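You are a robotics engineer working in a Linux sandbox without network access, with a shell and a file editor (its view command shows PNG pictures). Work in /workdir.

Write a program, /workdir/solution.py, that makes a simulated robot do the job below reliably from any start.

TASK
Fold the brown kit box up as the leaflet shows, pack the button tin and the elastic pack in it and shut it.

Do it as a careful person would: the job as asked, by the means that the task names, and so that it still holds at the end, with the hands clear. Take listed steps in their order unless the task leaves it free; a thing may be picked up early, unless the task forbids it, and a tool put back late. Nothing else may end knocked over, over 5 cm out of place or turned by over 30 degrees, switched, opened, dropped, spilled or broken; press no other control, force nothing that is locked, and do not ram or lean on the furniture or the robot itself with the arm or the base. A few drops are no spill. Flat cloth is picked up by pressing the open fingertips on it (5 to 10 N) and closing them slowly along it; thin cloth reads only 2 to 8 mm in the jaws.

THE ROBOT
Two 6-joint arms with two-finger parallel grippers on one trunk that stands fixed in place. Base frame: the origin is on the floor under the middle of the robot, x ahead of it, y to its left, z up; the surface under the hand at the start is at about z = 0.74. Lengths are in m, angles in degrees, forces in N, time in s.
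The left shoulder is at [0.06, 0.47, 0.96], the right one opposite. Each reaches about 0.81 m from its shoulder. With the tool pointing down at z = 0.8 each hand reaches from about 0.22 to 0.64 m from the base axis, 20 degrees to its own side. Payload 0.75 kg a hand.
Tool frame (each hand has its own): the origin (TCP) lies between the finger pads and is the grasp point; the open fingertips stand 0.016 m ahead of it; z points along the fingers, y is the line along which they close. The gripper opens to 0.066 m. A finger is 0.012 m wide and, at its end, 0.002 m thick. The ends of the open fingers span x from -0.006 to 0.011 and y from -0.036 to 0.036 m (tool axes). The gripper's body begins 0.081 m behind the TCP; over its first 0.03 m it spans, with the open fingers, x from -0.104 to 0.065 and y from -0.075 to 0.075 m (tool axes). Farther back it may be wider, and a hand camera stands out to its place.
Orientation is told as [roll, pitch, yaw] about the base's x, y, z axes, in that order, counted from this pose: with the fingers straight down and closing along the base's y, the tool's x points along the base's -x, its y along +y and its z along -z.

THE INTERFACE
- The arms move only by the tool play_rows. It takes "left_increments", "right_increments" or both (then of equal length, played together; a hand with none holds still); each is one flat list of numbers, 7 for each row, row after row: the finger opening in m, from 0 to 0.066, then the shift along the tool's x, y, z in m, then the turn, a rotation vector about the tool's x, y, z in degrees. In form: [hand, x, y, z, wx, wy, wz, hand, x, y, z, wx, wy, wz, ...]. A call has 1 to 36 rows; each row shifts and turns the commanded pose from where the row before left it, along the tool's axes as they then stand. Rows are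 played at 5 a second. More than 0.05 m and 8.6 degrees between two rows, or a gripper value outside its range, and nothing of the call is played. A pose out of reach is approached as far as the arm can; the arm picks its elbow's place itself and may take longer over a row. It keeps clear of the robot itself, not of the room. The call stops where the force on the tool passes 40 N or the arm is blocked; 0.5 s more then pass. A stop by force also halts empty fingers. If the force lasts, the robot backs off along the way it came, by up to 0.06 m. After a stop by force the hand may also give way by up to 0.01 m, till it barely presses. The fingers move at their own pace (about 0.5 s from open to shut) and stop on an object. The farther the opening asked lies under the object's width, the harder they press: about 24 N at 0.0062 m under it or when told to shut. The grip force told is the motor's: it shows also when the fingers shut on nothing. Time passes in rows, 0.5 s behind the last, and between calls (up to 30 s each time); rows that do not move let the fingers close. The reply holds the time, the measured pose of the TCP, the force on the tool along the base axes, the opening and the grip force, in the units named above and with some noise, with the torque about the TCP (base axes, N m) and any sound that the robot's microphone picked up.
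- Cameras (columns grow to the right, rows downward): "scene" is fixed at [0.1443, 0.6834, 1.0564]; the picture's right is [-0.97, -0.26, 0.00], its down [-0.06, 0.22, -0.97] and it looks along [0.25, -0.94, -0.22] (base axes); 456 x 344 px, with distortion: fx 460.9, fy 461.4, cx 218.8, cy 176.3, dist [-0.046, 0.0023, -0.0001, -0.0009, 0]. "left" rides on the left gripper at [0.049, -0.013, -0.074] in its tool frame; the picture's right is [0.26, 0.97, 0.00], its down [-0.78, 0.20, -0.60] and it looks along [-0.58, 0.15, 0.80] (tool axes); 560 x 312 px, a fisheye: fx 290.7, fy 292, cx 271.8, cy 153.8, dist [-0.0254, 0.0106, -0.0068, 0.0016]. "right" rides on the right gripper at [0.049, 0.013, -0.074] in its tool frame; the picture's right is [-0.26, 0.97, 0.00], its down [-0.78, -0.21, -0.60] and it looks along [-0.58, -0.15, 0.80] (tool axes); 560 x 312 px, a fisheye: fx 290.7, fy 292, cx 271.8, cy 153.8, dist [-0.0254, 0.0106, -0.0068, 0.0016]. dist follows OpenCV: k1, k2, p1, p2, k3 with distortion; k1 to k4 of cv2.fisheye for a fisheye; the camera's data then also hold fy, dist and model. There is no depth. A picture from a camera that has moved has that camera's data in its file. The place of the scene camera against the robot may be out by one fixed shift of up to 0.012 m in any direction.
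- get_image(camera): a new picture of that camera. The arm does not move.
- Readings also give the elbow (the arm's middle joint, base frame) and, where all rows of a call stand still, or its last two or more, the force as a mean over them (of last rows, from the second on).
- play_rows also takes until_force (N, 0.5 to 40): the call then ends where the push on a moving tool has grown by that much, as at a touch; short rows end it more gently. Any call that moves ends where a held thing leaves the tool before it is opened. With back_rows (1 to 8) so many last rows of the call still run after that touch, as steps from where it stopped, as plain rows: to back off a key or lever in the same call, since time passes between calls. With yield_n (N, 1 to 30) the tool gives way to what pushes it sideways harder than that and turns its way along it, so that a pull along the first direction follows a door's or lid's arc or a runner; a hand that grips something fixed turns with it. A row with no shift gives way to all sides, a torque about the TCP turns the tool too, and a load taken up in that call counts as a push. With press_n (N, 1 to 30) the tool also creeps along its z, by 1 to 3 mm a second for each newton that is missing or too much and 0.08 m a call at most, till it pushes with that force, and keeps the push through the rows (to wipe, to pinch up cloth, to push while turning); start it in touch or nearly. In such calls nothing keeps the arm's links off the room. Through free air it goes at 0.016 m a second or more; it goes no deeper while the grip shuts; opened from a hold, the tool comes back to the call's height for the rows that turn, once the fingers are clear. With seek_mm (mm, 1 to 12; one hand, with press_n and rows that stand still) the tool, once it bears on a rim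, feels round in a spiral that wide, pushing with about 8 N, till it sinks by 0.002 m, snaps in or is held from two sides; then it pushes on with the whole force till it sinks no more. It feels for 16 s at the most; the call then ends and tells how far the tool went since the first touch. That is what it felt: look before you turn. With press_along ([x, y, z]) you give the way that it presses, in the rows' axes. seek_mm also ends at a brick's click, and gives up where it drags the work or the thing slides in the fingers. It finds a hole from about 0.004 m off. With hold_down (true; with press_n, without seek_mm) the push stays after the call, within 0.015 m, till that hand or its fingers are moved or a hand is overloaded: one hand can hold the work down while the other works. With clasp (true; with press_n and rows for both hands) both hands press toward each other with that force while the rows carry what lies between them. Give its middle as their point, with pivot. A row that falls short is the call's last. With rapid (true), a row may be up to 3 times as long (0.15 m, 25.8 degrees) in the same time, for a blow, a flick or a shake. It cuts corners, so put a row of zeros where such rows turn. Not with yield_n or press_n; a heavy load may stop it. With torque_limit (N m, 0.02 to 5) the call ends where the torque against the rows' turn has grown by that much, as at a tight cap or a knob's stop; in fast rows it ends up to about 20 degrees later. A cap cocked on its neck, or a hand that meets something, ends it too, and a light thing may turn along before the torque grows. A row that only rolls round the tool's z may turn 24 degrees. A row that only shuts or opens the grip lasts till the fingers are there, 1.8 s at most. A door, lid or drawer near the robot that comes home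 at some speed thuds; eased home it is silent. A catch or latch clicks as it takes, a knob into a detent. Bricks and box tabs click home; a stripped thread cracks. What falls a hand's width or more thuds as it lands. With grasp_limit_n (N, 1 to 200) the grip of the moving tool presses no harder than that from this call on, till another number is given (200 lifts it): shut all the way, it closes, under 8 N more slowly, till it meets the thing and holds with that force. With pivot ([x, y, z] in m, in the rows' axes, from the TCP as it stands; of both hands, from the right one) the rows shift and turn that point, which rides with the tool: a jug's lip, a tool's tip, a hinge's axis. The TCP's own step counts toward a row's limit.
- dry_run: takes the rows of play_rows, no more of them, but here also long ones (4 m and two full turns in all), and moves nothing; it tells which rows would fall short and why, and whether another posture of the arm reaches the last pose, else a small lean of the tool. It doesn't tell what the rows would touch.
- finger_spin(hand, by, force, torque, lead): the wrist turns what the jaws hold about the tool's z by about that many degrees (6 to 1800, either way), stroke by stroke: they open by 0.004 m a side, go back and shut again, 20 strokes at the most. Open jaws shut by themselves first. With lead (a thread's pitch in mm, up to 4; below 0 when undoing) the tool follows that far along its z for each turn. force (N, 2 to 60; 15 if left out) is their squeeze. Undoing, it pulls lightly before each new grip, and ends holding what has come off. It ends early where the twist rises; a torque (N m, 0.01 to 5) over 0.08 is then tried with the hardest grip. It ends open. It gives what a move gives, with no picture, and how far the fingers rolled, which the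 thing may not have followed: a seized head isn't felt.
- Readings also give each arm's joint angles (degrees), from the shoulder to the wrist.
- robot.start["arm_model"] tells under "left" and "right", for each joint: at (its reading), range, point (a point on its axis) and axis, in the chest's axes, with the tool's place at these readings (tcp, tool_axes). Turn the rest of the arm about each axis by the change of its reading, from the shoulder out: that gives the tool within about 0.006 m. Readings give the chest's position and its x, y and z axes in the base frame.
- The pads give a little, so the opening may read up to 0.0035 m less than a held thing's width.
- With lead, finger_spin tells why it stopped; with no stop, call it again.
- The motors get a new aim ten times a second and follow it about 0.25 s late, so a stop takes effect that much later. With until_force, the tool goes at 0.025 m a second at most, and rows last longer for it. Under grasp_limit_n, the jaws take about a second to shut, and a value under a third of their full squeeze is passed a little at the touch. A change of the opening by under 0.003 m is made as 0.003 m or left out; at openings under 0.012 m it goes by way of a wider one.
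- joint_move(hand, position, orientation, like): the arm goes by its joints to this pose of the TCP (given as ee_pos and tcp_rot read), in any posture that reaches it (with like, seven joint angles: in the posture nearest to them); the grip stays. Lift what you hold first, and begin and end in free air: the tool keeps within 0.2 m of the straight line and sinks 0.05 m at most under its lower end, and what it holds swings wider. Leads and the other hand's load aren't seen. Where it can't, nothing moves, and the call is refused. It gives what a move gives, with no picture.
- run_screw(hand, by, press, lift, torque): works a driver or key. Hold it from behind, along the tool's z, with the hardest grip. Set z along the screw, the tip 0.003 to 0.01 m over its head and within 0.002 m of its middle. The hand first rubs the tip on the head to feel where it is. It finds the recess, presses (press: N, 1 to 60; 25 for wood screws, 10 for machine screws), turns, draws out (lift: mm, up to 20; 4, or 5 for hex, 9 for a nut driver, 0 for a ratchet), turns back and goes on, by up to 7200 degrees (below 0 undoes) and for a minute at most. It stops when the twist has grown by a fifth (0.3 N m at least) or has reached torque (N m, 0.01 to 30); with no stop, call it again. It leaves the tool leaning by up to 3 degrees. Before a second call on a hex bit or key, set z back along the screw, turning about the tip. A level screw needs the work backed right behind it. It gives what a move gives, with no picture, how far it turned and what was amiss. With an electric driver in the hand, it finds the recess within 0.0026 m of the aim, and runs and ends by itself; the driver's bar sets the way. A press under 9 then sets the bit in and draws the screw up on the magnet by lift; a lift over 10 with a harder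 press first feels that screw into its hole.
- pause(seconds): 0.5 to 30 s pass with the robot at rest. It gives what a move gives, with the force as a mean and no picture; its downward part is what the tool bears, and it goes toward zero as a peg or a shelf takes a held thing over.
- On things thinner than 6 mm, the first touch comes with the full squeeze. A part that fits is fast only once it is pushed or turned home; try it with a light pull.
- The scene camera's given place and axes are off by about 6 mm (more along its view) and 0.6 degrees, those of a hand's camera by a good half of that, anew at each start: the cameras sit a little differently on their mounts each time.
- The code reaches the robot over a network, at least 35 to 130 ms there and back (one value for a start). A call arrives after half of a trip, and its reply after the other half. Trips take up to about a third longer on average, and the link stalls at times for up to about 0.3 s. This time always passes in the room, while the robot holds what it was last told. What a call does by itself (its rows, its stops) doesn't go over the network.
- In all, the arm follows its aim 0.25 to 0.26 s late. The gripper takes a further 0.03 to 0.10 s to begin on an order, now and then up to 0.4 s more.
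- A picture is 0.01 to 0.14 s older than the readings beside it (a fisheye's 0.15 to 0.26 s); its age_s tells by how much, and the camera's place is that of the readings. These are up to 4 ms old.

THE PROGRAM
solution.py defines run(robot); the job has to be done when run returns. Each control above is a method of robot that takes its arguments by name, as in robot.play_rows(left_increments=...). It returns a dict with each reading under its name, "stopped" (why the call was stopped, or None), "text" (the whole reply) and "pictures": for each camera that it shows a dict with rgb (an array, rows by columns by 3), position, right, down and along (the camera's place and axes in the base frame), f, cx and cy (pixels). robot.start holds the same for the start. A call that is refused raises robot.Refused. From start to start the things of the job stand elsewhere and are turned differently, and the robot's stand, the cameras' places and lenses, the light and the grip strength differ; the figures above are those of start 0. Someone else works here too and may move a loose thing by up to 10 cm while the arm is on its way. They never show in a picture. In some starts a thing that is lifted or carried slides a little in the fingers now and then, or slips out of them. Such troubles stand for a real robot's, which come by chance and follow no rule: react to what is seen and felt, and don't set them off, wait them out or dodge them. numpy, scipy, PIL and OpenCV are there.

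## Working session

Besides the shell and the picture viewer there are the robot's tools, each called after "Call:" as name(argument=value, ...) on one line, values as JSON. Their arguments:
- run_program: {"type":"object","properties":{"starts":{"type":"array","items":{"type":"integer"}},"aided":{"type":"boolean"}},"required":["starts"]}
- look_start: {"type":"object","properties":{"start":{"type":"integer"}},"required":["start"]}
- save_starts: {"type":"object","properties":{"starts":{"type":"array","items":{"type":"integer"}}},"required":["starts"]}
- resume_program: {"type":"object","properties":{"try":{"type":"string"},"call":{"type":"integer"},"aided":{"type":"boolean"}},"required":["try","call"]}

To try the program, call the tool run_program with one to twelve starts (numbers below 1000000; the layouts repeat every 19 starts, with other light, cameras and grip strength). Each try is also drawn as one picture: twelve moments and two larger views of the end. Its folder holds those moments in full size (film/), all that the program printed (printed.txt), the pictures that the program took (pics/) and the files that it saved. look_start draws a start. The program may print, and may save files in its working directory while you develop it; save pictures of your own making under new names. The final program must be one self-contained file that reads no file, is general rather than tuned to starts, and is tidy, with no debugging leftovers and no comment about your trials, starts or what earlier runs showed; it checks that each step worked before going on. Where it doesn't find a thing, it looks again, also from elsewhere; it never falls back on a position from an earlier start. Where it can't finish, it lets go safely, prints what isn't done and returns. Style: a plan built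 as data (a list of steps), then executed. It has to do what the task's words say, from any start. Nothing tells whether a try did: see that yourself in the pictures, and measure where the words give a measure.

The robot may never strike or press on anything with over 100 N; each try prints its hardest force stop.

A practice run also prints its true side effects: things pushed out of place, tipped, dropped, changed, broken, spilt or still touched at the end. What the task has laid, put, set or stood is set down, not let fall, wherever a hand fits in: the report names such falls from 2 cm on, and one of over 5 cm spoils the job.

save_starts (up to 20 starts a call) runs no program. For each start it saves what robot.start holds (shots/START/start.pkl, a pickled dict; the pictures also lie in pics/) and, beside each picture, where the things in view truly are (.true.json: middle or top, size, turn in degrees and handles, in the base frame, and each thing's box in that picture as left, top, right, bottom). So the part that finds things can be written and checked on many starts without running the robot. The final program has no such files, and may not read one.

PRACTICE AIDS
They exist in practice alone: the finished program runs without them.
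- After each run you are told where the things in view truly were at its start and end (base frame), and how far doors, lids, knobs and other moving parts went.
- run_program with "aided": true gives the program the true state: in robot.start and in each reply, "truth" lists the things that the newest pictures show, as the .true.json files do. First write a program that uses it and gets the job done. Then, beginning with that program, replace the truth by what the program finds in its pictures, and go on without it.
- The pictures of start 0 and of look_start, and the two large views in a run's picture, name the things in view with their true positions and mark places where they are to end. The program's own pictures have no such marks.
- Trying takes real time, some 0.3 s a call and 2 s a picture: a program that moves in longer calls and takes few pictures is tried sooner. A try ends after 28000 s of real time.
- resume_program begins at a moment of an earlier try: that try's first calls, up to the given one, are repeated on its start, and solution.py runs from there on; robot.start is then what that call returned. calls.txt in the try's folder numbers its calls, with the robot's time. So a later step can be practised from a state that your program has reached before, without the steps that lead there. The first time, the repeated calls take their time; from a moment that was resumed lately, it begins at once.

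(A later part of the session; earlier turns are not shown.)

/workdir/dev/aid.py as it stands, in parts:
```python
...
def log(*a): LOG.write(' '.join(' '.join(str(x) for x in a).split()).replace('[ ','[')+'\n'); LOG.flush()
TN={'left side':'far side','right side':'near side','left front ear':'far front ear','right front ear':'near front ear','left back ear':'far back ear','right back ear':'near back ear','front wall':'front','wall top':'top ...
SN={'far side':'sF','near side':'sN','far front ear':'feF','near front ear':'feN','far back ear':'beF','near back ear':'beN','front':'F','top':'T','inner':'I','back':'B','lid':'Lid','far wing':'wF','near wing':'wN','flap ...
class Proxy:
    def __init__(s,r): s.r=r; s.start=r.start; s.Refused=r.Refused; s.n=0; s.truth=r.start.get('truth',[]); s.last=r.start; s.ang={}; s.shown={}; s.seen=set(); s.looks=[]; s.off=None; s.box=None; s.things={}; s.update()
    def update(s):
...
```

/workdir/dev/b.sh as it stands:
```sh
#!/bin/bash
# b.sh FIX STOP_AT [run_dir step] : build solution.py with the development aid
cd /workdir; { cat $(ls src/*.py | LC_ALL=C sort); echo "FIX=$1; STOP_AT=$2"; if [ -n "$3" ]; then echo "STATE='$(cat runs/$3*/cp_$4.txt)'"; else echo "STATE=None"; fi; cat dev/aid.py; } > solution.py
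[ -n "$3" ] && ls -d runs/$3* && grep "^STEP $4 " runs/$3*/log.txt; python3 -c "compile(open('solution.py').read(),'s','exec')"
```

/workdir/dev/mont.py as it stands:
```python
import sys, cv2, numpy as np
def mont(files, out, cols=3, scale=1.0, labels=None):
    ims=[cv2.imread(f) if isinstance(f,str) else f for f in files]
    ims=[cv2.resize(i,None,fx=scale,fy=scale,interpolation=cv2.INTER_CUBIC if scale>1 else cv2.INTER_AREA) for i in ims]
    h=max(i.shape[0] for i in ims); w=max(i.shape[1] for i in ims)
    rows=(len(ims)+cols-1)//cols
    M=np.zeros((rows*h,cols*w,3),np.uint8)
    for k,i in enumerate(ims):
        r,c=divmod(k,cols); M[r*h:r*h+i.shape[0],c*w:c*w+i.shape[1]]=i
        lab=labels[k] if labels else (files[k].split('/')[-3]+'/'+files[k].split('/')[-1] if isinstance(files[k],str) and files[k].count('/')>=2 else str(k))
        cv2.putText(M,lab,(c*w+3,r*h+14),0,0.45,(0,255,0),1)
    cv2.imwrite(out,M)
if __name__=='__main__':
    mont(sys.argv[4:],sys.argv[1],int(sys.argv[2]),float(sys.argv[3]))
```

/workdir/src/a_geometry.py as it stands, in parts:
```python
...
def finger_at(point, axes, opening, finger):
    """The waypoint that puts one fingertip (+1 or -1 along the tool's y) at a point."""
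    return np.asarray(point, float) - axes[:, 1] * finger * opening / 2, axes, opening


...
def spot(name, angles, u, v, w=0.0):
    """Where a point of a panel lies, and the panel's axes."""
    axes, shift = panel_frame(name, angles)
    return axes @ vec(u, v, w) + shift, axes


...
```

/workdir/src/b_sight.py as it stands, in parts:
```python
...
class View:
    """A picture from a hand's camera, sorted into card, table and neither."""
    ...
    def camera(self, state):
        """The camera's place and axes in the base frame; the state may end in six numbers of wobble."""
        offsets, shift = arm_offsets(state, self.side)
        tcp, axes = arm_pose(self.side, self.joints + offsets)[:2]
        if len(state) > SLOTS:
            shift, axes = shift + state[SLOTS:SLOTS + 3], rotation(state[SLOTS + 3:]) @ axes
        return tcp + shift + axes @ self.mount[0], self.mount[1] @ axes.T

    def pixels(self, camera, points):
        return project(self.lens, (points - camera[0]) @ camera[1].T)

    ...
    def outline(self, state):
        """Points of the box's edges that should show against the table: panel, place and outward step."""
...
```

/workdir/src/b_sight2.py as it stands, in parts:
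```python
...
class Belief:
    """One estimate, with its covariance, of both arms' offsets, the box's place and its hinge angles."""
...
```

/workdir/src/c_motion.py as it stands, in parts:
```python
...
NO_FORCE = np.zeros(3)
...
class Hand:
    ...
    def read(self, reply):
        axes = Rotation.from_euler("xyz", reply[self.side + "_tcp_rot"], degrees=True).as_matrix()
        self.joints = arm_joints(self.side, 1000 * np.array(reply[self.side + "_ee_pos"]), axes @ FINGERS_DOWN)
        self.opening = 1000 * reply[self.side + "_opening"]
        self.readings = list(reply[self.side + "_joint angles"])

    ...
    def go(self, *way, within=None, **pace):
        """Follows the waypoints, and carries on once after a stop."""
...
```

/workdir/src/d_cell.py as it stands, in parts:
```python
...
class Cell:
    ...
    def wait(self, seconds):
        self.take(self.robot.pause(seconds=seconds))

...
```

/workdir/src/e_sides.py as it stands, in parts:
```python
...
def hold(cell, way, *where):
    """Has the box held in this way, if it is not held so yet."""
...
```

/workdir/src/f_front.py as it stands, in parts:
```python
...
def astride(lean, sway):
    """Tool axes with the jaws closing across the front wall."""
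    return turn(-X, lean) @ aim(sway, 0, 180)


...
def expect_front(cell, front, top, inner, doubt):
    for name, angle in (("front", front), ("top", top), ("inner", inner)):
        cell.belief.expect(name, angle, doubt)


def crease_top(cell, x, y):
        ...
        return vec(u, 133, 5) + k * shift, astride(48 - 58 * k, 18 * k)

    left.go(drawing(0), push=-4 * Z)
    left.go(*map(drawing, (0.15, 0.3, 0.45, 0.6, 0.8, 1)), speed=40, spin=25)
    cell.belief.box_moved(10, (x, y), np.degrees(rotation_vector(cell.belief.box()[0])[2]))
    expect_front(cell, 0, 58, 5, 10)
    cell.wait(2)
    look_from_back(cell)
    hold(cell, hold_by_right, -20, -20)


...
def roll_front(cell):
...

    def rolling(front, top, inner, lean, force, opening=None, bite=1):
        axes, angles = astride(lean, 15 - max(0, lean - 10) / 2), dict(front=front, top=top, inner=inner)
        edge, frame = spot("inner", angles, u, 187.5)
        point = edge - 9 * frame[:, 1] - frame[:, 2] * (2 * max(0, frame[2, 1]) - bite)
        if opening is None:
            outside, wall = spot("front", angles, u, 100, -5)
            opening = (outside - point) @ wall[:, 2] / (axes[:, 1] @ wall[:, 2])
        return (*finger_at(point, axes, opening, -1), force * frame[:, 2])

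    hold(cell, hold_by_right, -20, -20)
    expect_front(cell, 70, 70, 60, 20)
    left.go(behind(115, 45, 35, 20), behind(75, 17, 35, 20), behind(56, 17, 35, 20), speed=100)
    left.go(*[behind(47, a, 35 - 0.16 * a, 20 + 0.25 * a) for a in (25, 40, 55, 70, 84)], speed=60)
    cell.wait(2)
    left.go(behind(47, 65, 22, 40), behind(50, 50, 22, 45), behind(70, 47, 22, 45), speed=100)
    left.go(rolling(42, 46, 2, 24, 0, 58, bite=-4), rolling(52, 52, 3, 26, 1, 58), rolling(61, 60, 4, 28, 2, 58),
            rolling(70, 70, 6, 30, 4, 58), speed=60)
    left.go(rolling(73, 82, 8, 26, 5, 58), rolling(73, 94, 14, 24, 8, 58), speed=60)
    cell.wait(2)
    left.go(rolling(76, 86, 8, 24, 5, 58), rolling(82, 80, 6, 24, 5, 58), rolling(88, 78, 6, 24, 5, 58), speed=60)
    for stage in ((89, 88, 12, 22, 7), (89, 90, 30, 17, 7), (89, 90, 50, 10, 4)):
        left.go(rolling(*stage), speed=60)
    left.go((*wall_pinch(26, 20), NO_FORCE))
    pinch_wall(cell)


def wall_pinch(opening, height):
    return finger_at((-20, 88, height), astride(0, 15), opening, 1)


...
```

```bash
cd /workdir; cat > dev/sum.sh <<'E'
#!/bin/bash
# sum.sh RUN : key lines of each start of a run
cd /workdir; for d in runs/$1_*; do echo "== $d"; grep -E "^(PRINT|STOP|SHORT|CRASH|FIXED|END|HEARD|THING|LOOK.*(FAIL|~)|STEP)" $d/log.txt | awk '/^STEP/{s=$2; next} {print s": "$0}' | cut -c1-${2:-170}; done
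E
chmod +x dev/sum.sh; dev/sum.sh 075
```

```text
== runs/075_start0
1: LOOK 6 r ok 206 227 err [0.2 -3.4 -0.4] sF 16/22~2
4: LOOK 9 r ok 207 243 err [-0.2 -3.9 -0.8] beF -18/-14~1
5: LOOK 10 r ok 219 250 err [-0.7 -4.7 -0.4] beN -10/-29~8 beF -17/-13~1
5: FIXED near back ear
7: LOOK 12 r ok 224 253 err [0.1 -5.2 -0.3] beF -17/-14~1
7: PRINT fold the near back ear in: the right hand cannot reach [-111. -116. 12.] of the box
7: LOOK 13 r ok 227 256 err [0.3 -5.1 -0.2] beN 88/-29~10 beF -17/-14~0
7: FIXED near back ear
7: PRINT fold the near back ear in: the right hand cannot reach [-111. -116. 12.] of the box
7: LOOK 14 r ok 228 256 err [0.2 -4.8 -0.1] beN 88/-28~10 beF -17/-14~0
7: FIXED near back ear
7: PRINT fold the near back ear in: the right hand cannot reach [-111. -117. 13.] of the box
7: PRINT Not done: fold the near back ear in; fold the far back ear in; fold the far front ear in; fold the near front ear in; crease the top of the front wall; raise the
7: END t 294 sF=88 B=0 F=0 beF=-14 feF=-18 T=-0 sN=91 I=-0 beN=-28 feN=-27 Lid=-0 wF=0 wN=0 Fl=0
== runs/075_start13
1: LOOK 6 r ok 209 223 err [0.4 -3.2 -0.4] sF 14/21~2
4: PRINT lift the near side: the ear is not between the fingers
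5: LOOK 11 r ok 230 248 err [0.2 -3.8 0. ] beN -10/-27~8
5: FIXED near back ear
7: LOOK 14 r ok 232 245 err [-0.4 -3.3 0.1] beN 88/84~10
8: LOOK 15 r ok 230 245 err [-1. -3.1 0.1] beN 88/83~10
9: LOOK 16 l ok 227 239 err [0.2 -0.8 -0.1] beN 88/83~10
9: LOOK 17 l ok 217 239 err [-0.4 -0.5 -0. ] beN 88/83~10 feF 90/82~10
9: FIXED far front ear
10: LOOK 18 l ok 206 228 err [0.2 -1.2 -0. ] beN 88/83~10 feN 88/81~10
11: LOOK 19 r ok 152 163 err [1.5 -1.1 0.6] I 6/22~10 T 59/76~10 F -9/0~2 feN 91/81~9
11: FIXED inner
11: FIXED top
11: FIXED front
11: FIXED near front ear
12: LOOK 20 l ok 157 215 err [-0.1 -2.2 0.4] beN 88/83~10 F 25/22~2 I 3/10~6
12: FIXED inner
13: STOP stopped in row 5 (left hand): the held thing left the tool; the comman
13: STOP stopped in row 4 (left hand): the held thing left the tool; the comman
13: STOP stopped in row 4 (left hand): the held thing left the tool; the comman
13: STOP stopped in row 4 (left hand): the held thing left the tool; the comman
13: STOP stopped in row 2 (left hand): the held thing left the tool; the comman
14: HEARD heard: click, click
14: LOOK 21 l ok 222 241 err [1.4 -2.5 -0.1] beN 88/83~10
15: LOOK 22 r ok 183 189 err [1.8 -1.5 0. ] beN 88/83~10
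20: THING 27 button tin [408. 264.3 99. ] [7. -5.7 1. ]
20: THING 28 button tin [401.6 263.9 96. ] [0.6 -6.1 -2. ]
20: THING 29 button tin [377. -96.1 91. ] [-3. -2.1 -1. ]
21: THING 30 elastic pack [322.7 260.2 85. ] [5.7 -3.8 -4. ]
21: THING 31 elastic pack [320. 258.2 90. ] [3. -5.8 1. ]
21: PRINT pack the elastic pack: the elastic pack is not between the fingers
21: THING 32 elastic pack [353.3 248. 86. ] [5.3 -6. -3. ]
21: THING 33 elastic pack [348.8 250.1 89. ] [0.8 -3.9 0. ]
21: THING 34 elastic pack [301. -99. 92.] [-2. -2. 2.]
22: PRINT The box is folded, packed and shut.
22: END t 800 F=89 T=88 sN=89 sF=89 I=91 feN=90 B=87 feF=90 beN=89 beF=89 Lid=91 wN=88 wF=88 Fl=88
== runs/075_start6
1: LOOK 6 r ok 202 234 err [-2.4 0.1 -0. ] sF 16/21~2
5: LOOK 10 r ok 238 251 err [-1. -2.3 -0.1] beN -10/-28~8
5: FIXED near back ear
7: LOOK 13 r ok 239 251 err [-2.1 -1.4 -0.7] beN 88/83~10
8: LOOK 14 r ok 229 243 err [-2.7 -1.3 -0.6] beN 88/83~10
9: LOOK 15 l ok 216 229 err [-3.2 0.6 -0.8] beN 88/83~10
9: LOOK 16 l ok 213 226 err [-3.7 -0.3 -0.7] beN 88/83~10 feF 90/81~10
9: FIXED far front ear
10: LOOK 17 l ok 203 217 err [-3.6 -0. -0.6] beN 88/83~10 feN 88/83~10
11: LOOK 18 r ok 112 166 err [0.6 5.1 0.5] I 4/9~10 T 56/90~10 F -11/0~3 feN 88/82~10
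11: FIXED top
11: FIXED front
12: LOOK 19 l ok 108 129 err [-1.2 0.4 -0.2] beN 88/83~10 feN 88/82~10 T 48/52~5
13: PRINT roll the front wall over the ears: the front wall is not rolled over
13: PRINT roll the front wall over the ears: the front wall is not rolled over
13: PRINT roll the front wall over the ears: the front wall is not rolled over
13: PRINT Not done: roll the front wall over the ears; click the tabs home; raise the back wall; fold the near wing in; fold the far wing in; fold the flap in; draw the b
13: END t 514 sN=90 F=16 feN=83 T=86 B=-0 I=2 beN=83 sF=87 feF=81 beF=87 Lid=-0 wN=1 wF=1 Fl=0
```

```bash
cd /workdir; cp solution.py dev/solution_075.py; for s in 6 13; do echo == $s; sed -n '/^STEP 11/,/^\(PRINT\|STEP 14\)/p' runs/075_start$s/log.txt | cut -c1-120 | grep -v -E "^(look_from|STOP)"; done
```

```text
== 6
STEP 11 crease the top of the front wall call 225 t 281
crease_top:1116 l [-46 205 79] e [-1 0 -1] f [7 -6 -6] g29.8
release:909 r [0 -50 3] e [2 1 1] f [-5 -1 5] g0.0 box 370 -180 1
release:913 r [0 -50 83] e [2 2 1] f [2 0 -5] g0.0
grip_side:1038 r [-97 45 33] e [2 0 1] f [0 0 4] g1.9 sN=87
crease_top:1121 r [-92 45 77] e [-1 1 0] f [0 3 -5] g1.9 tilt 11 sN=78
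crease_top:1122 l [-43 152 27] e [2 2 0] f [-4 8 3] g43.9 tilt 11
crease_top:1123 r [-96 46 54] e [1 1 1] f [2 1 3] g1.9 box 368 -181 0 tilt 5 sN=83 F=7 T=3 I=3
crease_top:1124 l [-40 134 16] e [5 1 3] f [-4 8 7] g2.3 box 365 -189 -1 tilt 4 T=20 I=14
crease_top:1125 r [-100 43 100] e [-2 2 1] f [1 1 -5] g29.8 tilt 3 F=9 I=12
crease_top:1127 r [0 -228 171] e [0 2 1] f [-2 1 -4] g65.9 tilt 2
crease_top:1133 l [-41 134 5] e [4 1 0] f [-1 2 5] g2.3 box 363 -189 -2 F=7 T=22
crease_top:1134 l [-69 177 7] e [0 -2 2] f [-2 10 6] g2.1 box 342 -139 1 tilt 4 F=0 T=90 I=9
wait tilt 4
LOOK 18 r ok 112 166 err [0.6 5.1 0.5] I 4/9~10 T 56/90~10 F -11/0~3 feN 88/82~10
FIXED top
FIXED front
press_floor:882 r [-18 -20 15] e [2 0 0] f [-4 -4 4] g0.0 tilt 4
press_floor:883 r [-18 -20 2] e [2 0 -1] f [-3 -5 23] g0.0 F=3 I=7
press_floor:885 r [-18 -20 2] e [2 0 0] f [-5 -7 27] g0.0
STEP 12 raise the front wall call 259 t 327
raise_front:1146 l [-41 131 4] e [0 0 -1] f [6 -15 0] g2.1
raise_front:1152 l [-42 116 38] e [0 4 -5] f [-5 17 -2] g2.1 F=46 T=49 I=2
wait
raise_front:1154 l [-44 143 91] e [-2 2 -3] f [4 -12 -3] g30.0 F=22 T=52
LOOK 19 l ok 108 129 err [-1.2 0.4 -0.2] beN 88/83~10 feN 88/82~10 T 48/52~5
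STEP 13 roll the front wall over the ears call 270 t 340
roll_front:1177 l [-19 149 14] e [1 1 1] f [-6 8 4] g19.9
roll_front:1178 l [-14 115 42] e [6 5 2] f [-6 13 3] g40.7 F=72 feN=87 T=69 feF=86
wait box 342 -137 1
roll_front:1180 l [-22 155 43] e [-2 0 -2] f [5 -9 -4] g44.7 F=38 feN=83 T=53 feF=81
roll_front:1181 l [-20 94 57] e [0 0 -2] f [-6 10 3] g57.8 F=63 feN=85 T=77 I=4 feF=84
roll_front:1183 l [-20 87 38] e [0 2 0] f [-4 10 10] g58.0 sN=90 feN=89 T=98 I=11 sF=90 feF=90
wait feN=91 feF=93
roll_front:1185 l [-20 81 36] e [0 8 -10] f [-5 14 3] g58.2 F=58 feN=88 T=56 I=0 sF=88 feF=86
roll_front:1187 l [-21 82 21] e [-1 13 -15] f [-4 12 2] g52.3 F=53
roll_front:1187 l [-20 86 13] e [0 15 -14] f [-6 14 2] g46.6 F=51
roll_front:1187 l [-16 87 14] e [4 12 -7] f [-4 15 3] g38.0 F=60
roll_front:1188 l [-17 80 18] e [3 5 -2] f [-7 21 1] g26.9 F=81 T=40 I=-1 feF=88
pinch_wall:1199 l [-17 74 18] e [3 3 1] f [-7 21 4] g34.4 F=83 T=45
pinch_wall:1200 l [-16 77 11] e [4 4 4] f [5 -10 10] g27.7 T=49
pinch_wall:1202 l [-16 78 11] e [4 2 5] f [4 -10 9] g27.7 F=81
pinch_wall:1202 l [-16 80 11] e [4 1 5] f [5 -9 8] g26.2
pinch_wall:1202 l [-16 83 11] e [4 2 5] f [4 -10 8] g26.0 F=76 T=54
pinch_wall:1203 l [-16 87 10] e [4 3 4] f [6 -9 9] g25.8 F=72 T=57 I=0 sF=86
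PRINT roll the front wall over the ears: the front wall is not rolled over
== 13
STEP 11 crease the top of the front wall call 253 t 322
crease_top:1116 l [-45 205 77] e [0 1 -3] f [7 -7 -5] g30.0
release:909 r [0 -49 3] e [3 3 1] f [-5 -2 4] g0.0 box 376 -179 1
release:913 r [-3 -51 82] e [0 1 0] f [-1 0 -6] g0.0
grip_side:1038 r [-97 45 32] e [1 0 0] f [0 0 5] g1.8 sN=88
crease_top:1121 r [-93 46 76] e [-1 1 -1] f [-1 0 -6] g1.8 tilt 11 sN=78
crease_top:1122 l [-43 152 27] e [2 1 0] f [-4 8 3] g44.1 box 378 -180 1 tilt 11
crease_top:1123 r [-96 45 53] e [1 0 1] f [1 0 3] g1.8 box 376 -180 1 tilt 5 F=7 T=3 sN=84 I=3
crease_top:1124 l [-40 134 16] e [5 1 3] f [-4 8 7] g2.2 box 373 -188 -1 tilt 4 T=19 I=15
crease_top:1125 r [-99 42 99] e [-1 0 0] f [0 1 -5] g30.0 box 371 -189 -2 tilt 3 F=9 I=13
crease_top:1127 r [0 -228 171] e [0 2 1] f [0 2 -5] g65.9 tilt 3
crease_top:1133 l [-41 133 5] e [4 0 0] f [-5 6 6] g2.2 F=7
crease_top:1134 l [-68 175 7] e [0 -3 2] f [-2 7 6] g2.0 box 346 -141 0 tilt 2 F=0 T=74 I=24
wait tilt 2
LOOK 19 r ok 152 163 err [1.5 -1.1 0.6] I 6/22~10 T 59/76~10 F -9/0~2 feN 91/81~9
FIXED inner
FIXED top
FIXED front
FIXED near front ear
press_floor:882 r [-19 -19 15] e [1 1 0] f [-2 -3 4] g0.0 T=77 I=22
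press_floor:883 r [-19 -19 3] e [1 1 0] f [-6 -5 21] g0.0
press_floor:885 r [-19 -19 2] e [1 1 0] f [-6 -5 22] g0.0
STEP 12 raise the front wall call 287 t 368
raise_front:1146 l [-40 136 6] e [0 0 0] f [1 -1 -2] g2.0 I=20
raise_front:1152 l [-40 119 40] e [0 7 -2] f [-7 22 4] g2.0 F=46 T=45 I=6
wait
raise_front:1154 l [-40 143 89] e [0 2 -5] f [4 -14 -3] g30.0 F=22 I=10
LOOK 20 l ok 157 215 err [-0.1 -2.2 0.4] beN 88/83~10 F 25/22~2 I 3/10~6
FIXED inner
STEP 13 roll the front wall over the ears call 298 t 381
roll_front:1177 l [-19 149 13] e [1 1 1] f [-5 8 3] g19.7
roll_front:1178 l [-15 114 42] e [5 4 2] f [-5 12 4] g40.3 F=76 T=54 feN=87 feF=86
wait
roll_front:1180 l [-21 157 40] e [-1 2 -4] f [5 -10 -5] g45.4 F=40 T=44 feN=81 feF=82
roll_front:1181 l [-21 95 57] e [-1 1 -2] f [-6 10 4] g58.2 F=66 T=64 I=14 feN=85
roll_front:1183 l [-20 87 37] e [0 2 -1] f [-3 6 7] g58.9 T=89 sN=90 sF=90 I=22 feN=88 feF=90
wait
roll_front:1185 l [-21 78 41] e [-1 5 -6] f [-4 11 4] g58.2 F=72 T=85 sF=88 I=17 feF=88
roll_front:1187 l [-20 75 36] e [0 6 0] f [-5 10 11] g52.4 T=87 sF=90 I=24 feN=90
roll_front:1187 l [-20 73 33] e [0 2 6] f [-4 9 13] g46.8 F=75 T=68 I=51 feN=92 feF=92
TEXT stopped in row 5 (left hand): the held thing left the tool; the commanded pose is now the measured one
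TEXT stopped in row 4 (left hand): the held thing left the tool; the commanded pose is now the measured one
roll_front:1187 l [-20 72 29] e [0 0 0] f [2 -5 0] g37.4 F=82 sN=91 I=61 feN=89 feF=89
roll_front:1188 l [-19 74 26] e [1 -1 6] f [-6 17 5] g25.5 F=90 T=86 I=58
pinch_wall:1199 l [-20 70 22] e [0 -1 5] f [-2 4 4] g34.4 T=83 I=54
pinch_wall:1200 l [-19 72 7] e [1 -1 0] f [2 -2 7] g28.8 box 348 -141 0 T=96 I=59
TEXT stopped in row 2 (left hand): the held thing left the tool; the commanded pose is now the measured one
pinch_wall:1202 l [-21 76 4] e [-1 0 -2] f [-2 5 4] g24.6 T=90 I=72
pinch_wall:1202 l [-21 77 4] e [-1 -2 -2] f [8 -20 -1] g20.2 T=82 I=83
pinch_wall:1202 l [-21 80 4] e [-1 -1 -2] f [4 -11 1] g14.4 T=72 I=101
pinch_wall:1203 l [-21 83 4] e [-1 -1 -2] f [6 -16 2] g8.3 T=70 I=110
pinch_wall:1206 l [-21 83 6] e [0 0 1] f [-6 16 3] g14.1
pinch_wall:1207 l [-23 84 16] e [-2 1 -4] f [0 -1 -5] g14.1
pinch_wall:1208 l [-23 83 16] e [-2 1 -4] f [3 -7 0] g8.3 sF=88
pinch_wall:1210 l [-23 83 17] e [-2 1 -1] f [-3 8 12] g8.3
pinch_wall:1210 l [-23 83 17] e [-2 1 -1] f [2 -3 22] g8.3
pinch_wall:1210 l [-23 83 17] e [-2 1 -1] f [3 -5 28] g8.3
pinch_wall:1211 l [-23 83 16] e [-2 0 5] f [2 -3 35] g8.3 T=76 I=104
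pinch_wall:1213 l [-28 88 8] e [-5 4 -8] f [2 -8 -5] g22.3 T=78 I=101
pinch_wall:1214 l [-25 84 87] e [-2 1 -4] f [-1 1 -3] g22.3
STEP 14 click the tabs home call 361 t 444
```

View /workdir/runs/075_start13/film.png

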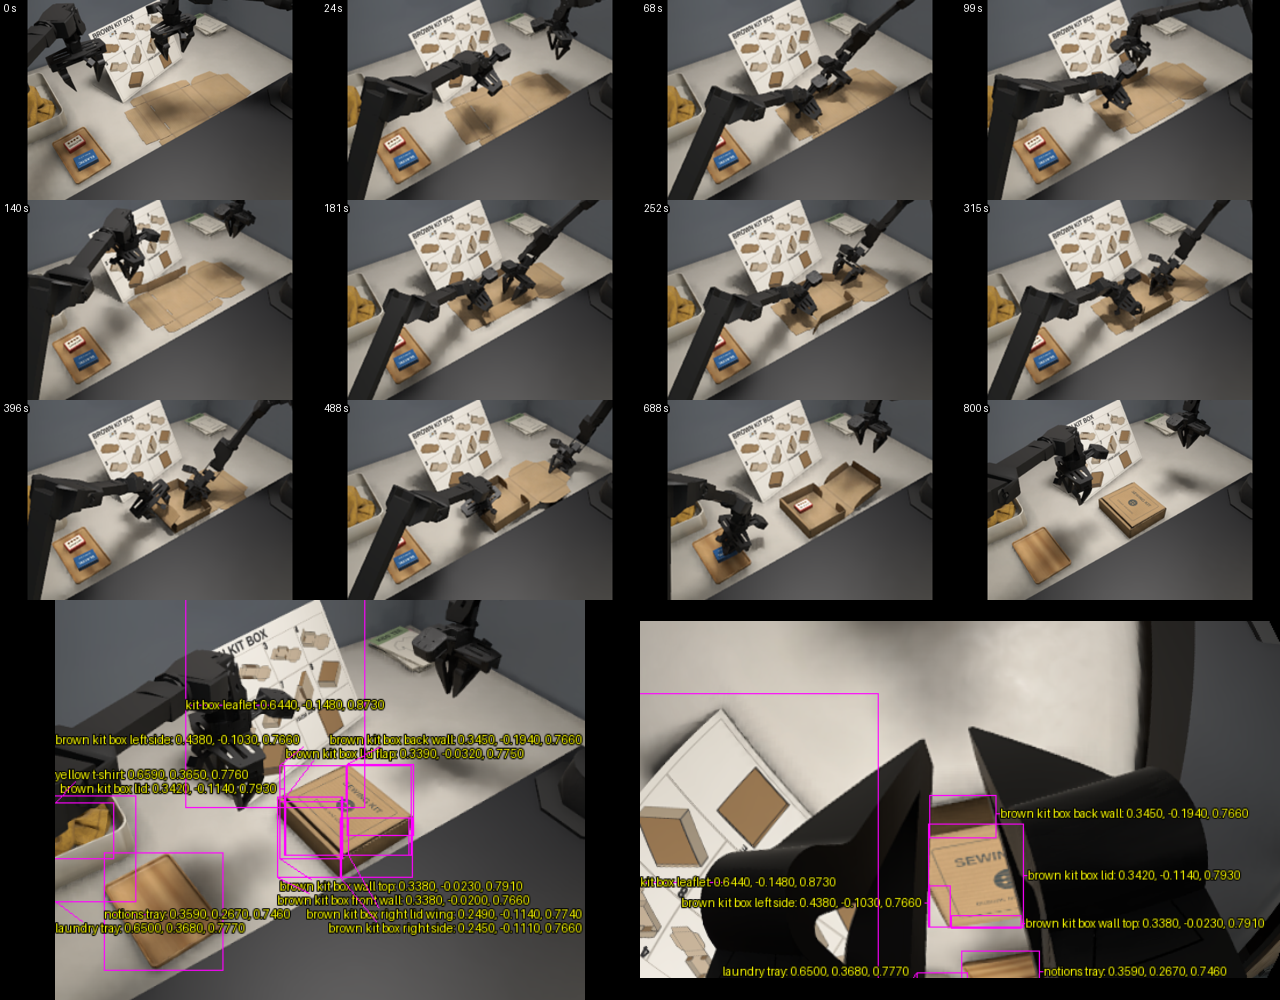

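```bash
cd /workdir; python3 - <<'E'
p='src/f_front.py'; s=open(p).read()
a=s.index("    def rolling("); b=s.index("    hold(cell, hold_by_right, -20, -20)\n    expect_front(cell, 70")
s=s[:a]+'''    def rolling(front, top, inner, lean, force, overlap, opening=None, bite=1):
        axes, angles = astride(lean, 15 - max(0, lean - 10) / 2), dict(front=front, top=top, inner=inner)
        point, frame = spot("inner", angles, u, 187.5 - overlap)
        point = point - frame[:, 2] * (2 * max(0, frame[2, 1]) - bite)
        if opening is None:
            outside, wall = spot("front", angles, u, 100, -2)
            opening = (outside - point) @ wall[:, 2] / (axes[:, 1] @ wall[:, 2])
        return (*finger_at(point, axes, opening, -1), force * frame[:, 2])

'''+s[b:]
a=s.index("    left.go(rolling(42"); b=s.index("    left.go((*wall_pinch(26, 20), NO_FORCE))")
s=s[:a]+'''    left.go(rolling(42, 46, 2, 24, 0, 9, 58, bite=-4), rolling(52, 52, 3, 26, 1, 10, 58),
            rolling(61, 60, 4, 28, 2, 11, 58), rolling(70, 70, 6, 30, 4, 12, 58), speed=60)
    left.go(rolling(73, 82, 8, 26, 5, 13, 56), rolling(73, 94, 14, 24, 8, 13, 54), speed=60)
    cell.wait(2)
    for stage in ((80, 86, 10, 23, 6, 16), (88, 80, 10, 22, 6, 17), (89, 88, 14, 20, 8, 16), (89, 90, 30, 17, 8, 15),
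                  (89, 90, 50, 10, 5, 13)):
        left.go(rolling(*stage), speed=60, ramp=20)
'''+s[b:]
open(p,'w').write(s)
E
dev/b.sh 7 15 075_start6 13
cat > dev/l.sh <<'E'
#!/bin/bash
# l.sh [from pattern] : the last run's log
cd /workdir; D=$(ls -d runs/* | tail -1); echo $D; sed -n "/${1:-STEP}/,\$p" $D/log.txt | grep -v -E "^(look_from|TEXT)" | sed -E 's/^STOP stopped in row/STOP/; s/the held thing left.*//; s/ (but|ela)\[[-0-9 ]*755 [-0-9 ]*\]//g' | cut -c1-${2:-130}; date
E
chmod +x dev/l.sh
```

```text
runs/075_start6
STEP 13 roll the front wall over the ears call 270 t 340
```

Call:
resume_program(try="075_start6", call=270, aided=true)

```text
start 6: the program ran to its end; ended at 400 s after 52 calls; force stops 0; side effects: kit box is still touched; picture: runs/076_start6/film.png
truly, at the start (base frame, m): brown kit box middle [0.377, -0.12, 0.741], turned 161.0 degrees; button tin middle [0.428, 0.218, 0.755], turned 29.0 degrees; brown kit box inside top [0.377, -0.122, 0.743], turned 161.0 degrees; elastic pack middle [0.393, 0.294, 0.755], turned 20.0 degrees; notions tray middle [0.411, 0.256, 0.746], turned 25.0 degrees; brown kit box right side middle [0.262, -0.082, 0.741], turned to 0.0 degrees (shut 90.0, open 0.0); brown kit box front wall middle [0.412, -0.015, 0.741], turned to -0.0 degrees (shut 90.0, open 0.0); brown kit box right front ear middle [0.298, 0.025, 0.741], turned to -0.0 degrees (shut 90.0, open 0.0); brown kit box wall top middle [0.421, 0.011, 0.741], turned to -0.0 degrees (shut 90.0, open 0.0); brown kit box back wall middle [0.342, -0.226, 0.741], turned to -0.0 degrees (shut 90.0, open 0.0); brown kit box inner wall middle [0.43, 0.037, 0.741], turned to -0.0 degrees (shut 90.0, open 0.0); brown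 kit box right back ear middle [0.227, -0.187, 0.741], turned to 0.0 degrees (shut 90.0, open 0.0); brown kit box left side middle [0.492, -0.159, 0.741], turned to 0.0 degrees (shut 90.0, open 0.0); brown kit box left front ear middle [0.528, -0.052, 0.741], turned to -0.0 degrees (shut 90.0, open 0.0); brown kit box left back ear middle [0.457, -0.264, 0.741], turned to 0.0 degrees (shut 90.0, open 0.0); brown kit box lid middle [0.308, -0.326, 0.741], turned to -0.0 degrees (shut 90.0, open 0.0)
truly, at the end (base frame, m): brown kit box middle [0.343, -0.136, 0.741], turned -179.0 degrees; button tin middle [0.428, 0.218, 0.755], turned 29.0 degrees; brown kit box inside top [0.343, -0.138, 0.743], turned -179.0 degrees; elastic pack middle [0.393, 0.294, 0.755], turned 20.0 degrees; brown kit box right back ear middle [0.275, -0.224, 0.765], turned to 83.0 degrees (shut 90.0, open 0.0); brown kit box right side middle [0.247, -0.138, 0.766], turned to 91.0 degrees (shut 90.0, open 0.0); brown kit box back wall middle [0.344, -0.248, 0.742], turned to 0.2 degrees (shut 90.0, open 0.0); brown kit box left back ear middle [0.413, -0.22, 0.766], turned to 87.6 degrees (shut 90.0, open 0.0); brown kit box inner wall middle [0.341, -0.057, 0.767], turned to 95.1 degrees (shut 90.0, open 0.0); brown kit box front wall middle [0.341, -0.05, 0.766], turned to 89.4 degrees (shut 90.0, open 0.0); brown kit box left side middle [0.439, -0.135, 0.766], turned to 89.7 degrees (shut 90.0, open 0.0); brown kit box wall top middle [0.341, -0.053, 0.791], turned to 84.0 degrees (shut 90.0, open 0.0); brown kit box right front ear middle [0.275, -0.054, 0.765], turned to 89.6 degrees (shut 90.0, open 0.0); brown kit box lid middle [0.346, -0.354, 0.742], turned to -0.3 degrees (shut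 90.0, open 0.0); brown kit box right lid wing middle [0.235, -0.359, 0.742], turned to 0.4 degrees (shut 90.0, open 0.0); brown kit box left lid wing middle [0.457, -0.355, 0.742], turned to 0.8 degrees (shut 90.0, open 0.0)
truly, parts that move: brown kit box right side turns from 90 (shut) to 0 (open) degrees: 0 at the start, 0 to 153 on the way, 91 at the end; brown kit box front wall turns from 90 (shut) to 0 (open) degrees: -0 at the start, -0 to 90.5 on the way, 89.4 at the end; brown kit box right front ear turns from 90 (shut) to 0 (open) degrees: -0 at the start, -48.3 to 147.7 on the way, 89.6 at the end; brown kit box wall top turns from 90 (shut) to 0 (open) degrees: -0 at the start, -0 to 99.1 on the way, 84 at the end; brown kit box back wall turns from 90 (shut) to 0 (open) degrees: -0 at the start, -1.1 to 1.1 on the way, 0.2 at the end; brown kit box inner wall turns from 90 (shut) to 0 (open) degrees: -0 at the start, -0 to 108.9 on the way, 95.1 at the end; brown kit box right back ear turns from 90 (shut) to 0 (open) degrees: 0 at the start, -53.1 to 144.5 on the way, 83 at the end; brown kit box left side turns from 90 (shut) to 0 (open) degrees: 0 at the start, 0 to 147.8 on the way, 89.7 at the end
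```

```bash
cd /workdir; dev/l.sh | head -48
```

```text
runs/076_start6
STEP 13 roll the front wall over the ears call 270 t 340
roll_front:1177 l [-20 149 13] e [0 1 1] f [-7 8 4] g19.9 box 342 -138 1 sN=84 F=21 feN=82 T=53 beN=83 sF=82 feF=81 beF=88
roll_front:1178 l [-16 115 41] e [4 4 0] f [-4 12 3] g41.2 F=78 feN=88 T=56 feF=87
wait
roll_front:1180 l [-22 155 43] e [-2 0 -2] f [4 -9 -4] g45.1 F=41 feN=83 T=53 feF=81
roll_front:1181 l [-21 95 56] e [-1 -1 -1] f [-4 8 3] g58.0 F=65 feN=85 T=75 I=4 feF=84
roll_front:1183 l [-21 89 39] e [-1 2 0] f [-4 9 8] g55.2 sN=90 F=63 feN=89 T=99 I=9 sF=90 feF=91
wait
roll_front:1187 l [-20 84 41] e [0 6 -6] f [-2 8 6] g41.8 F=67 feN=101 T=97 feF=104
roll_front:1187 l [-20 79 40] e [0 7 -6] f [-6 14 5] g40.9 F=74 feN=89 feF=99
roll_front:1187 l [-20 77 39] e [0 6 0] f [-5 13 14] g40.9 F=76 feN=96 T=94 I=12 feF=102
roll_front:1187 l [-20 75 38] e [0 2 7] f [-4 10 16] g40.3 F=79 feN=100 T=90 I=17 sF=92 feF=106
roll_front:1187 l [-20 75 38] e [0 0 14] f [-7 12 18] g37.0 F=82 feN=89 T=74 I=39
roll_front:1188 l [-19 74 26] e [1 -1 6] f [-7 17 5] g26.5 F=90 T=86 I=55 sF=90 feF=90
pinch_wall:1199 l [-18 71 23] e [2 0 6] f [-6 16 5] g34.0 F=89 I=51
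pinch_wall:1200 l [-17 73 13] e [3 0 6] f [-1 0 4] g31.3 T=93 I=56
pinch_wall:1202 l [-17 76 9] e [3 0 3] f [6 -13 4] g23.9 T=97 I=62
pinch_wall:1202 l [-17 77 9] e [3 -2 3] f [6 -14 3] g20.2 T=88 I=75
pinch_wall:1202 l [-17 79 9] e [3 -3 3] f [7 -16 3] g17.4 T=81 I=86
pinch_wall:1203 l [-17 83 10] e [3 0 4] f [2 -1 3] g8.4 T=71 I=109
pinch_wall:1206 l [-17 85 10] e [0 2 0] f [3 -5 -2] g14.3 T=79 I=100
pinch_wall:1207 l [-18 84 22] e [-1 1 -3] f [2 -2 -6] g14.3
HEARD heard: click, click
pinch_wall:1208 l [-18 84 23] e [-1 1 -3] f [0 -1 -1] g8.4 T=81
pinch_wall:1210 l [-18 84 23] e [-1 1 1] f [-4 11 13] g8.4
pinch_wall:1210 l [-18 84 23] e [-1 1 1] f [-5 12 23] g8.4
pinch_wall:1210 l [-18 84 23] e [0 1 1] f [-2 6 29] g8.4
pinch_wall:1211 l [-17 84 23] e [0 1 7] f [1 -5 36] g8.4 F=90
pinch_wall:1213 l [-19 84 22] e [-2 1 -1] f [-1 -2 -4] g22.5 T=84 I=95
pinch_wall:1214 l [-19 84 94] e [-1 0 -4] f [1 -3 -4] g22.5
STEP 14 click the tabs home call 318 t 395
LOOK 0 l ok 143 180 err [-2. -1.1 -0.6] beN 88/83~10 I 90/95~0 T 90/84~0
END t 400 sN=91 F=89 feN=90 T=84 B=0 I=95 beN=83 sF=90 feF=90 beF=88 Lid=-0 wN=0 wF=1 Fl=0
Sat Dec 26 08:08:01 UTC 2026
```

```bash
cd /workdir; cat > dev/off.py <<'E'
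import pickle,glob,sys,time
sys.path.insert(0,'/workdir/dev')
exec(compile(''.join(open(f).read() for f in sorted(glob.glob('/workdir/src/*.py'))),'src','exec'))
from mont import mont
np.set_printoptions(precision=1,suppress=True,linewidth=200)
SN={'far side':'sF','near side':'sN','far front ear':'feF','near front ear':'feN','far back ear':'beF','near back ear':'beN','front':'F','top':'T','inner':'I','back':'B','lid':'Lid','far wing':'wF','near wing':'wN','flap':'Fl'}
def looks(run): return pickle.load(open(glob.glob(f'/workdir/runs/{run}*/looks.pkl')[0],'rb'))
def view(l): return View({**l['lens'],'rgb':cv2.imdecode(l['png'],1)},l['side'],l['joints'],l['mount'])
def belief(l): b=Belief(); b.state,b.spread=l['before'][0].copy(),l['before'][1].copy(); return b
def draw(l,state=None,k=1):
    v=view(l); im=cv2.resize(v.lens['rgb'][...,::-1],None,fx=k,fy=k,interpolation=cv2.INTER_CUBIC)
    if state is not None:
        o=v.outline(state); px=v.pixels(v.camera(state),o[1])
        for i,p in enumerate(px): cv2.circle(im,tuple(np.int32((p+.5)*k*4-2)),3,(0,255,0) if len(o)<5 or not o[4][i] else (255,0,0),-1,cv2.LINE_AA,2)
    return im
if __name__=='__main__':
    L=looks(sys.argv[1]); ids=list(map(int,sys.argv[3:])); mont([draw(L[i],L[i].get('after') if sys.argv[2]=='1' else None) for i in ids],'/workdir/v/a.png',3,1,[str(i) for i in ids])
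E
python3 dev/off.py 075_start13 0 11 14 15 16 17 18 19 20 21 23 25 35
```

```text
(no output)
```

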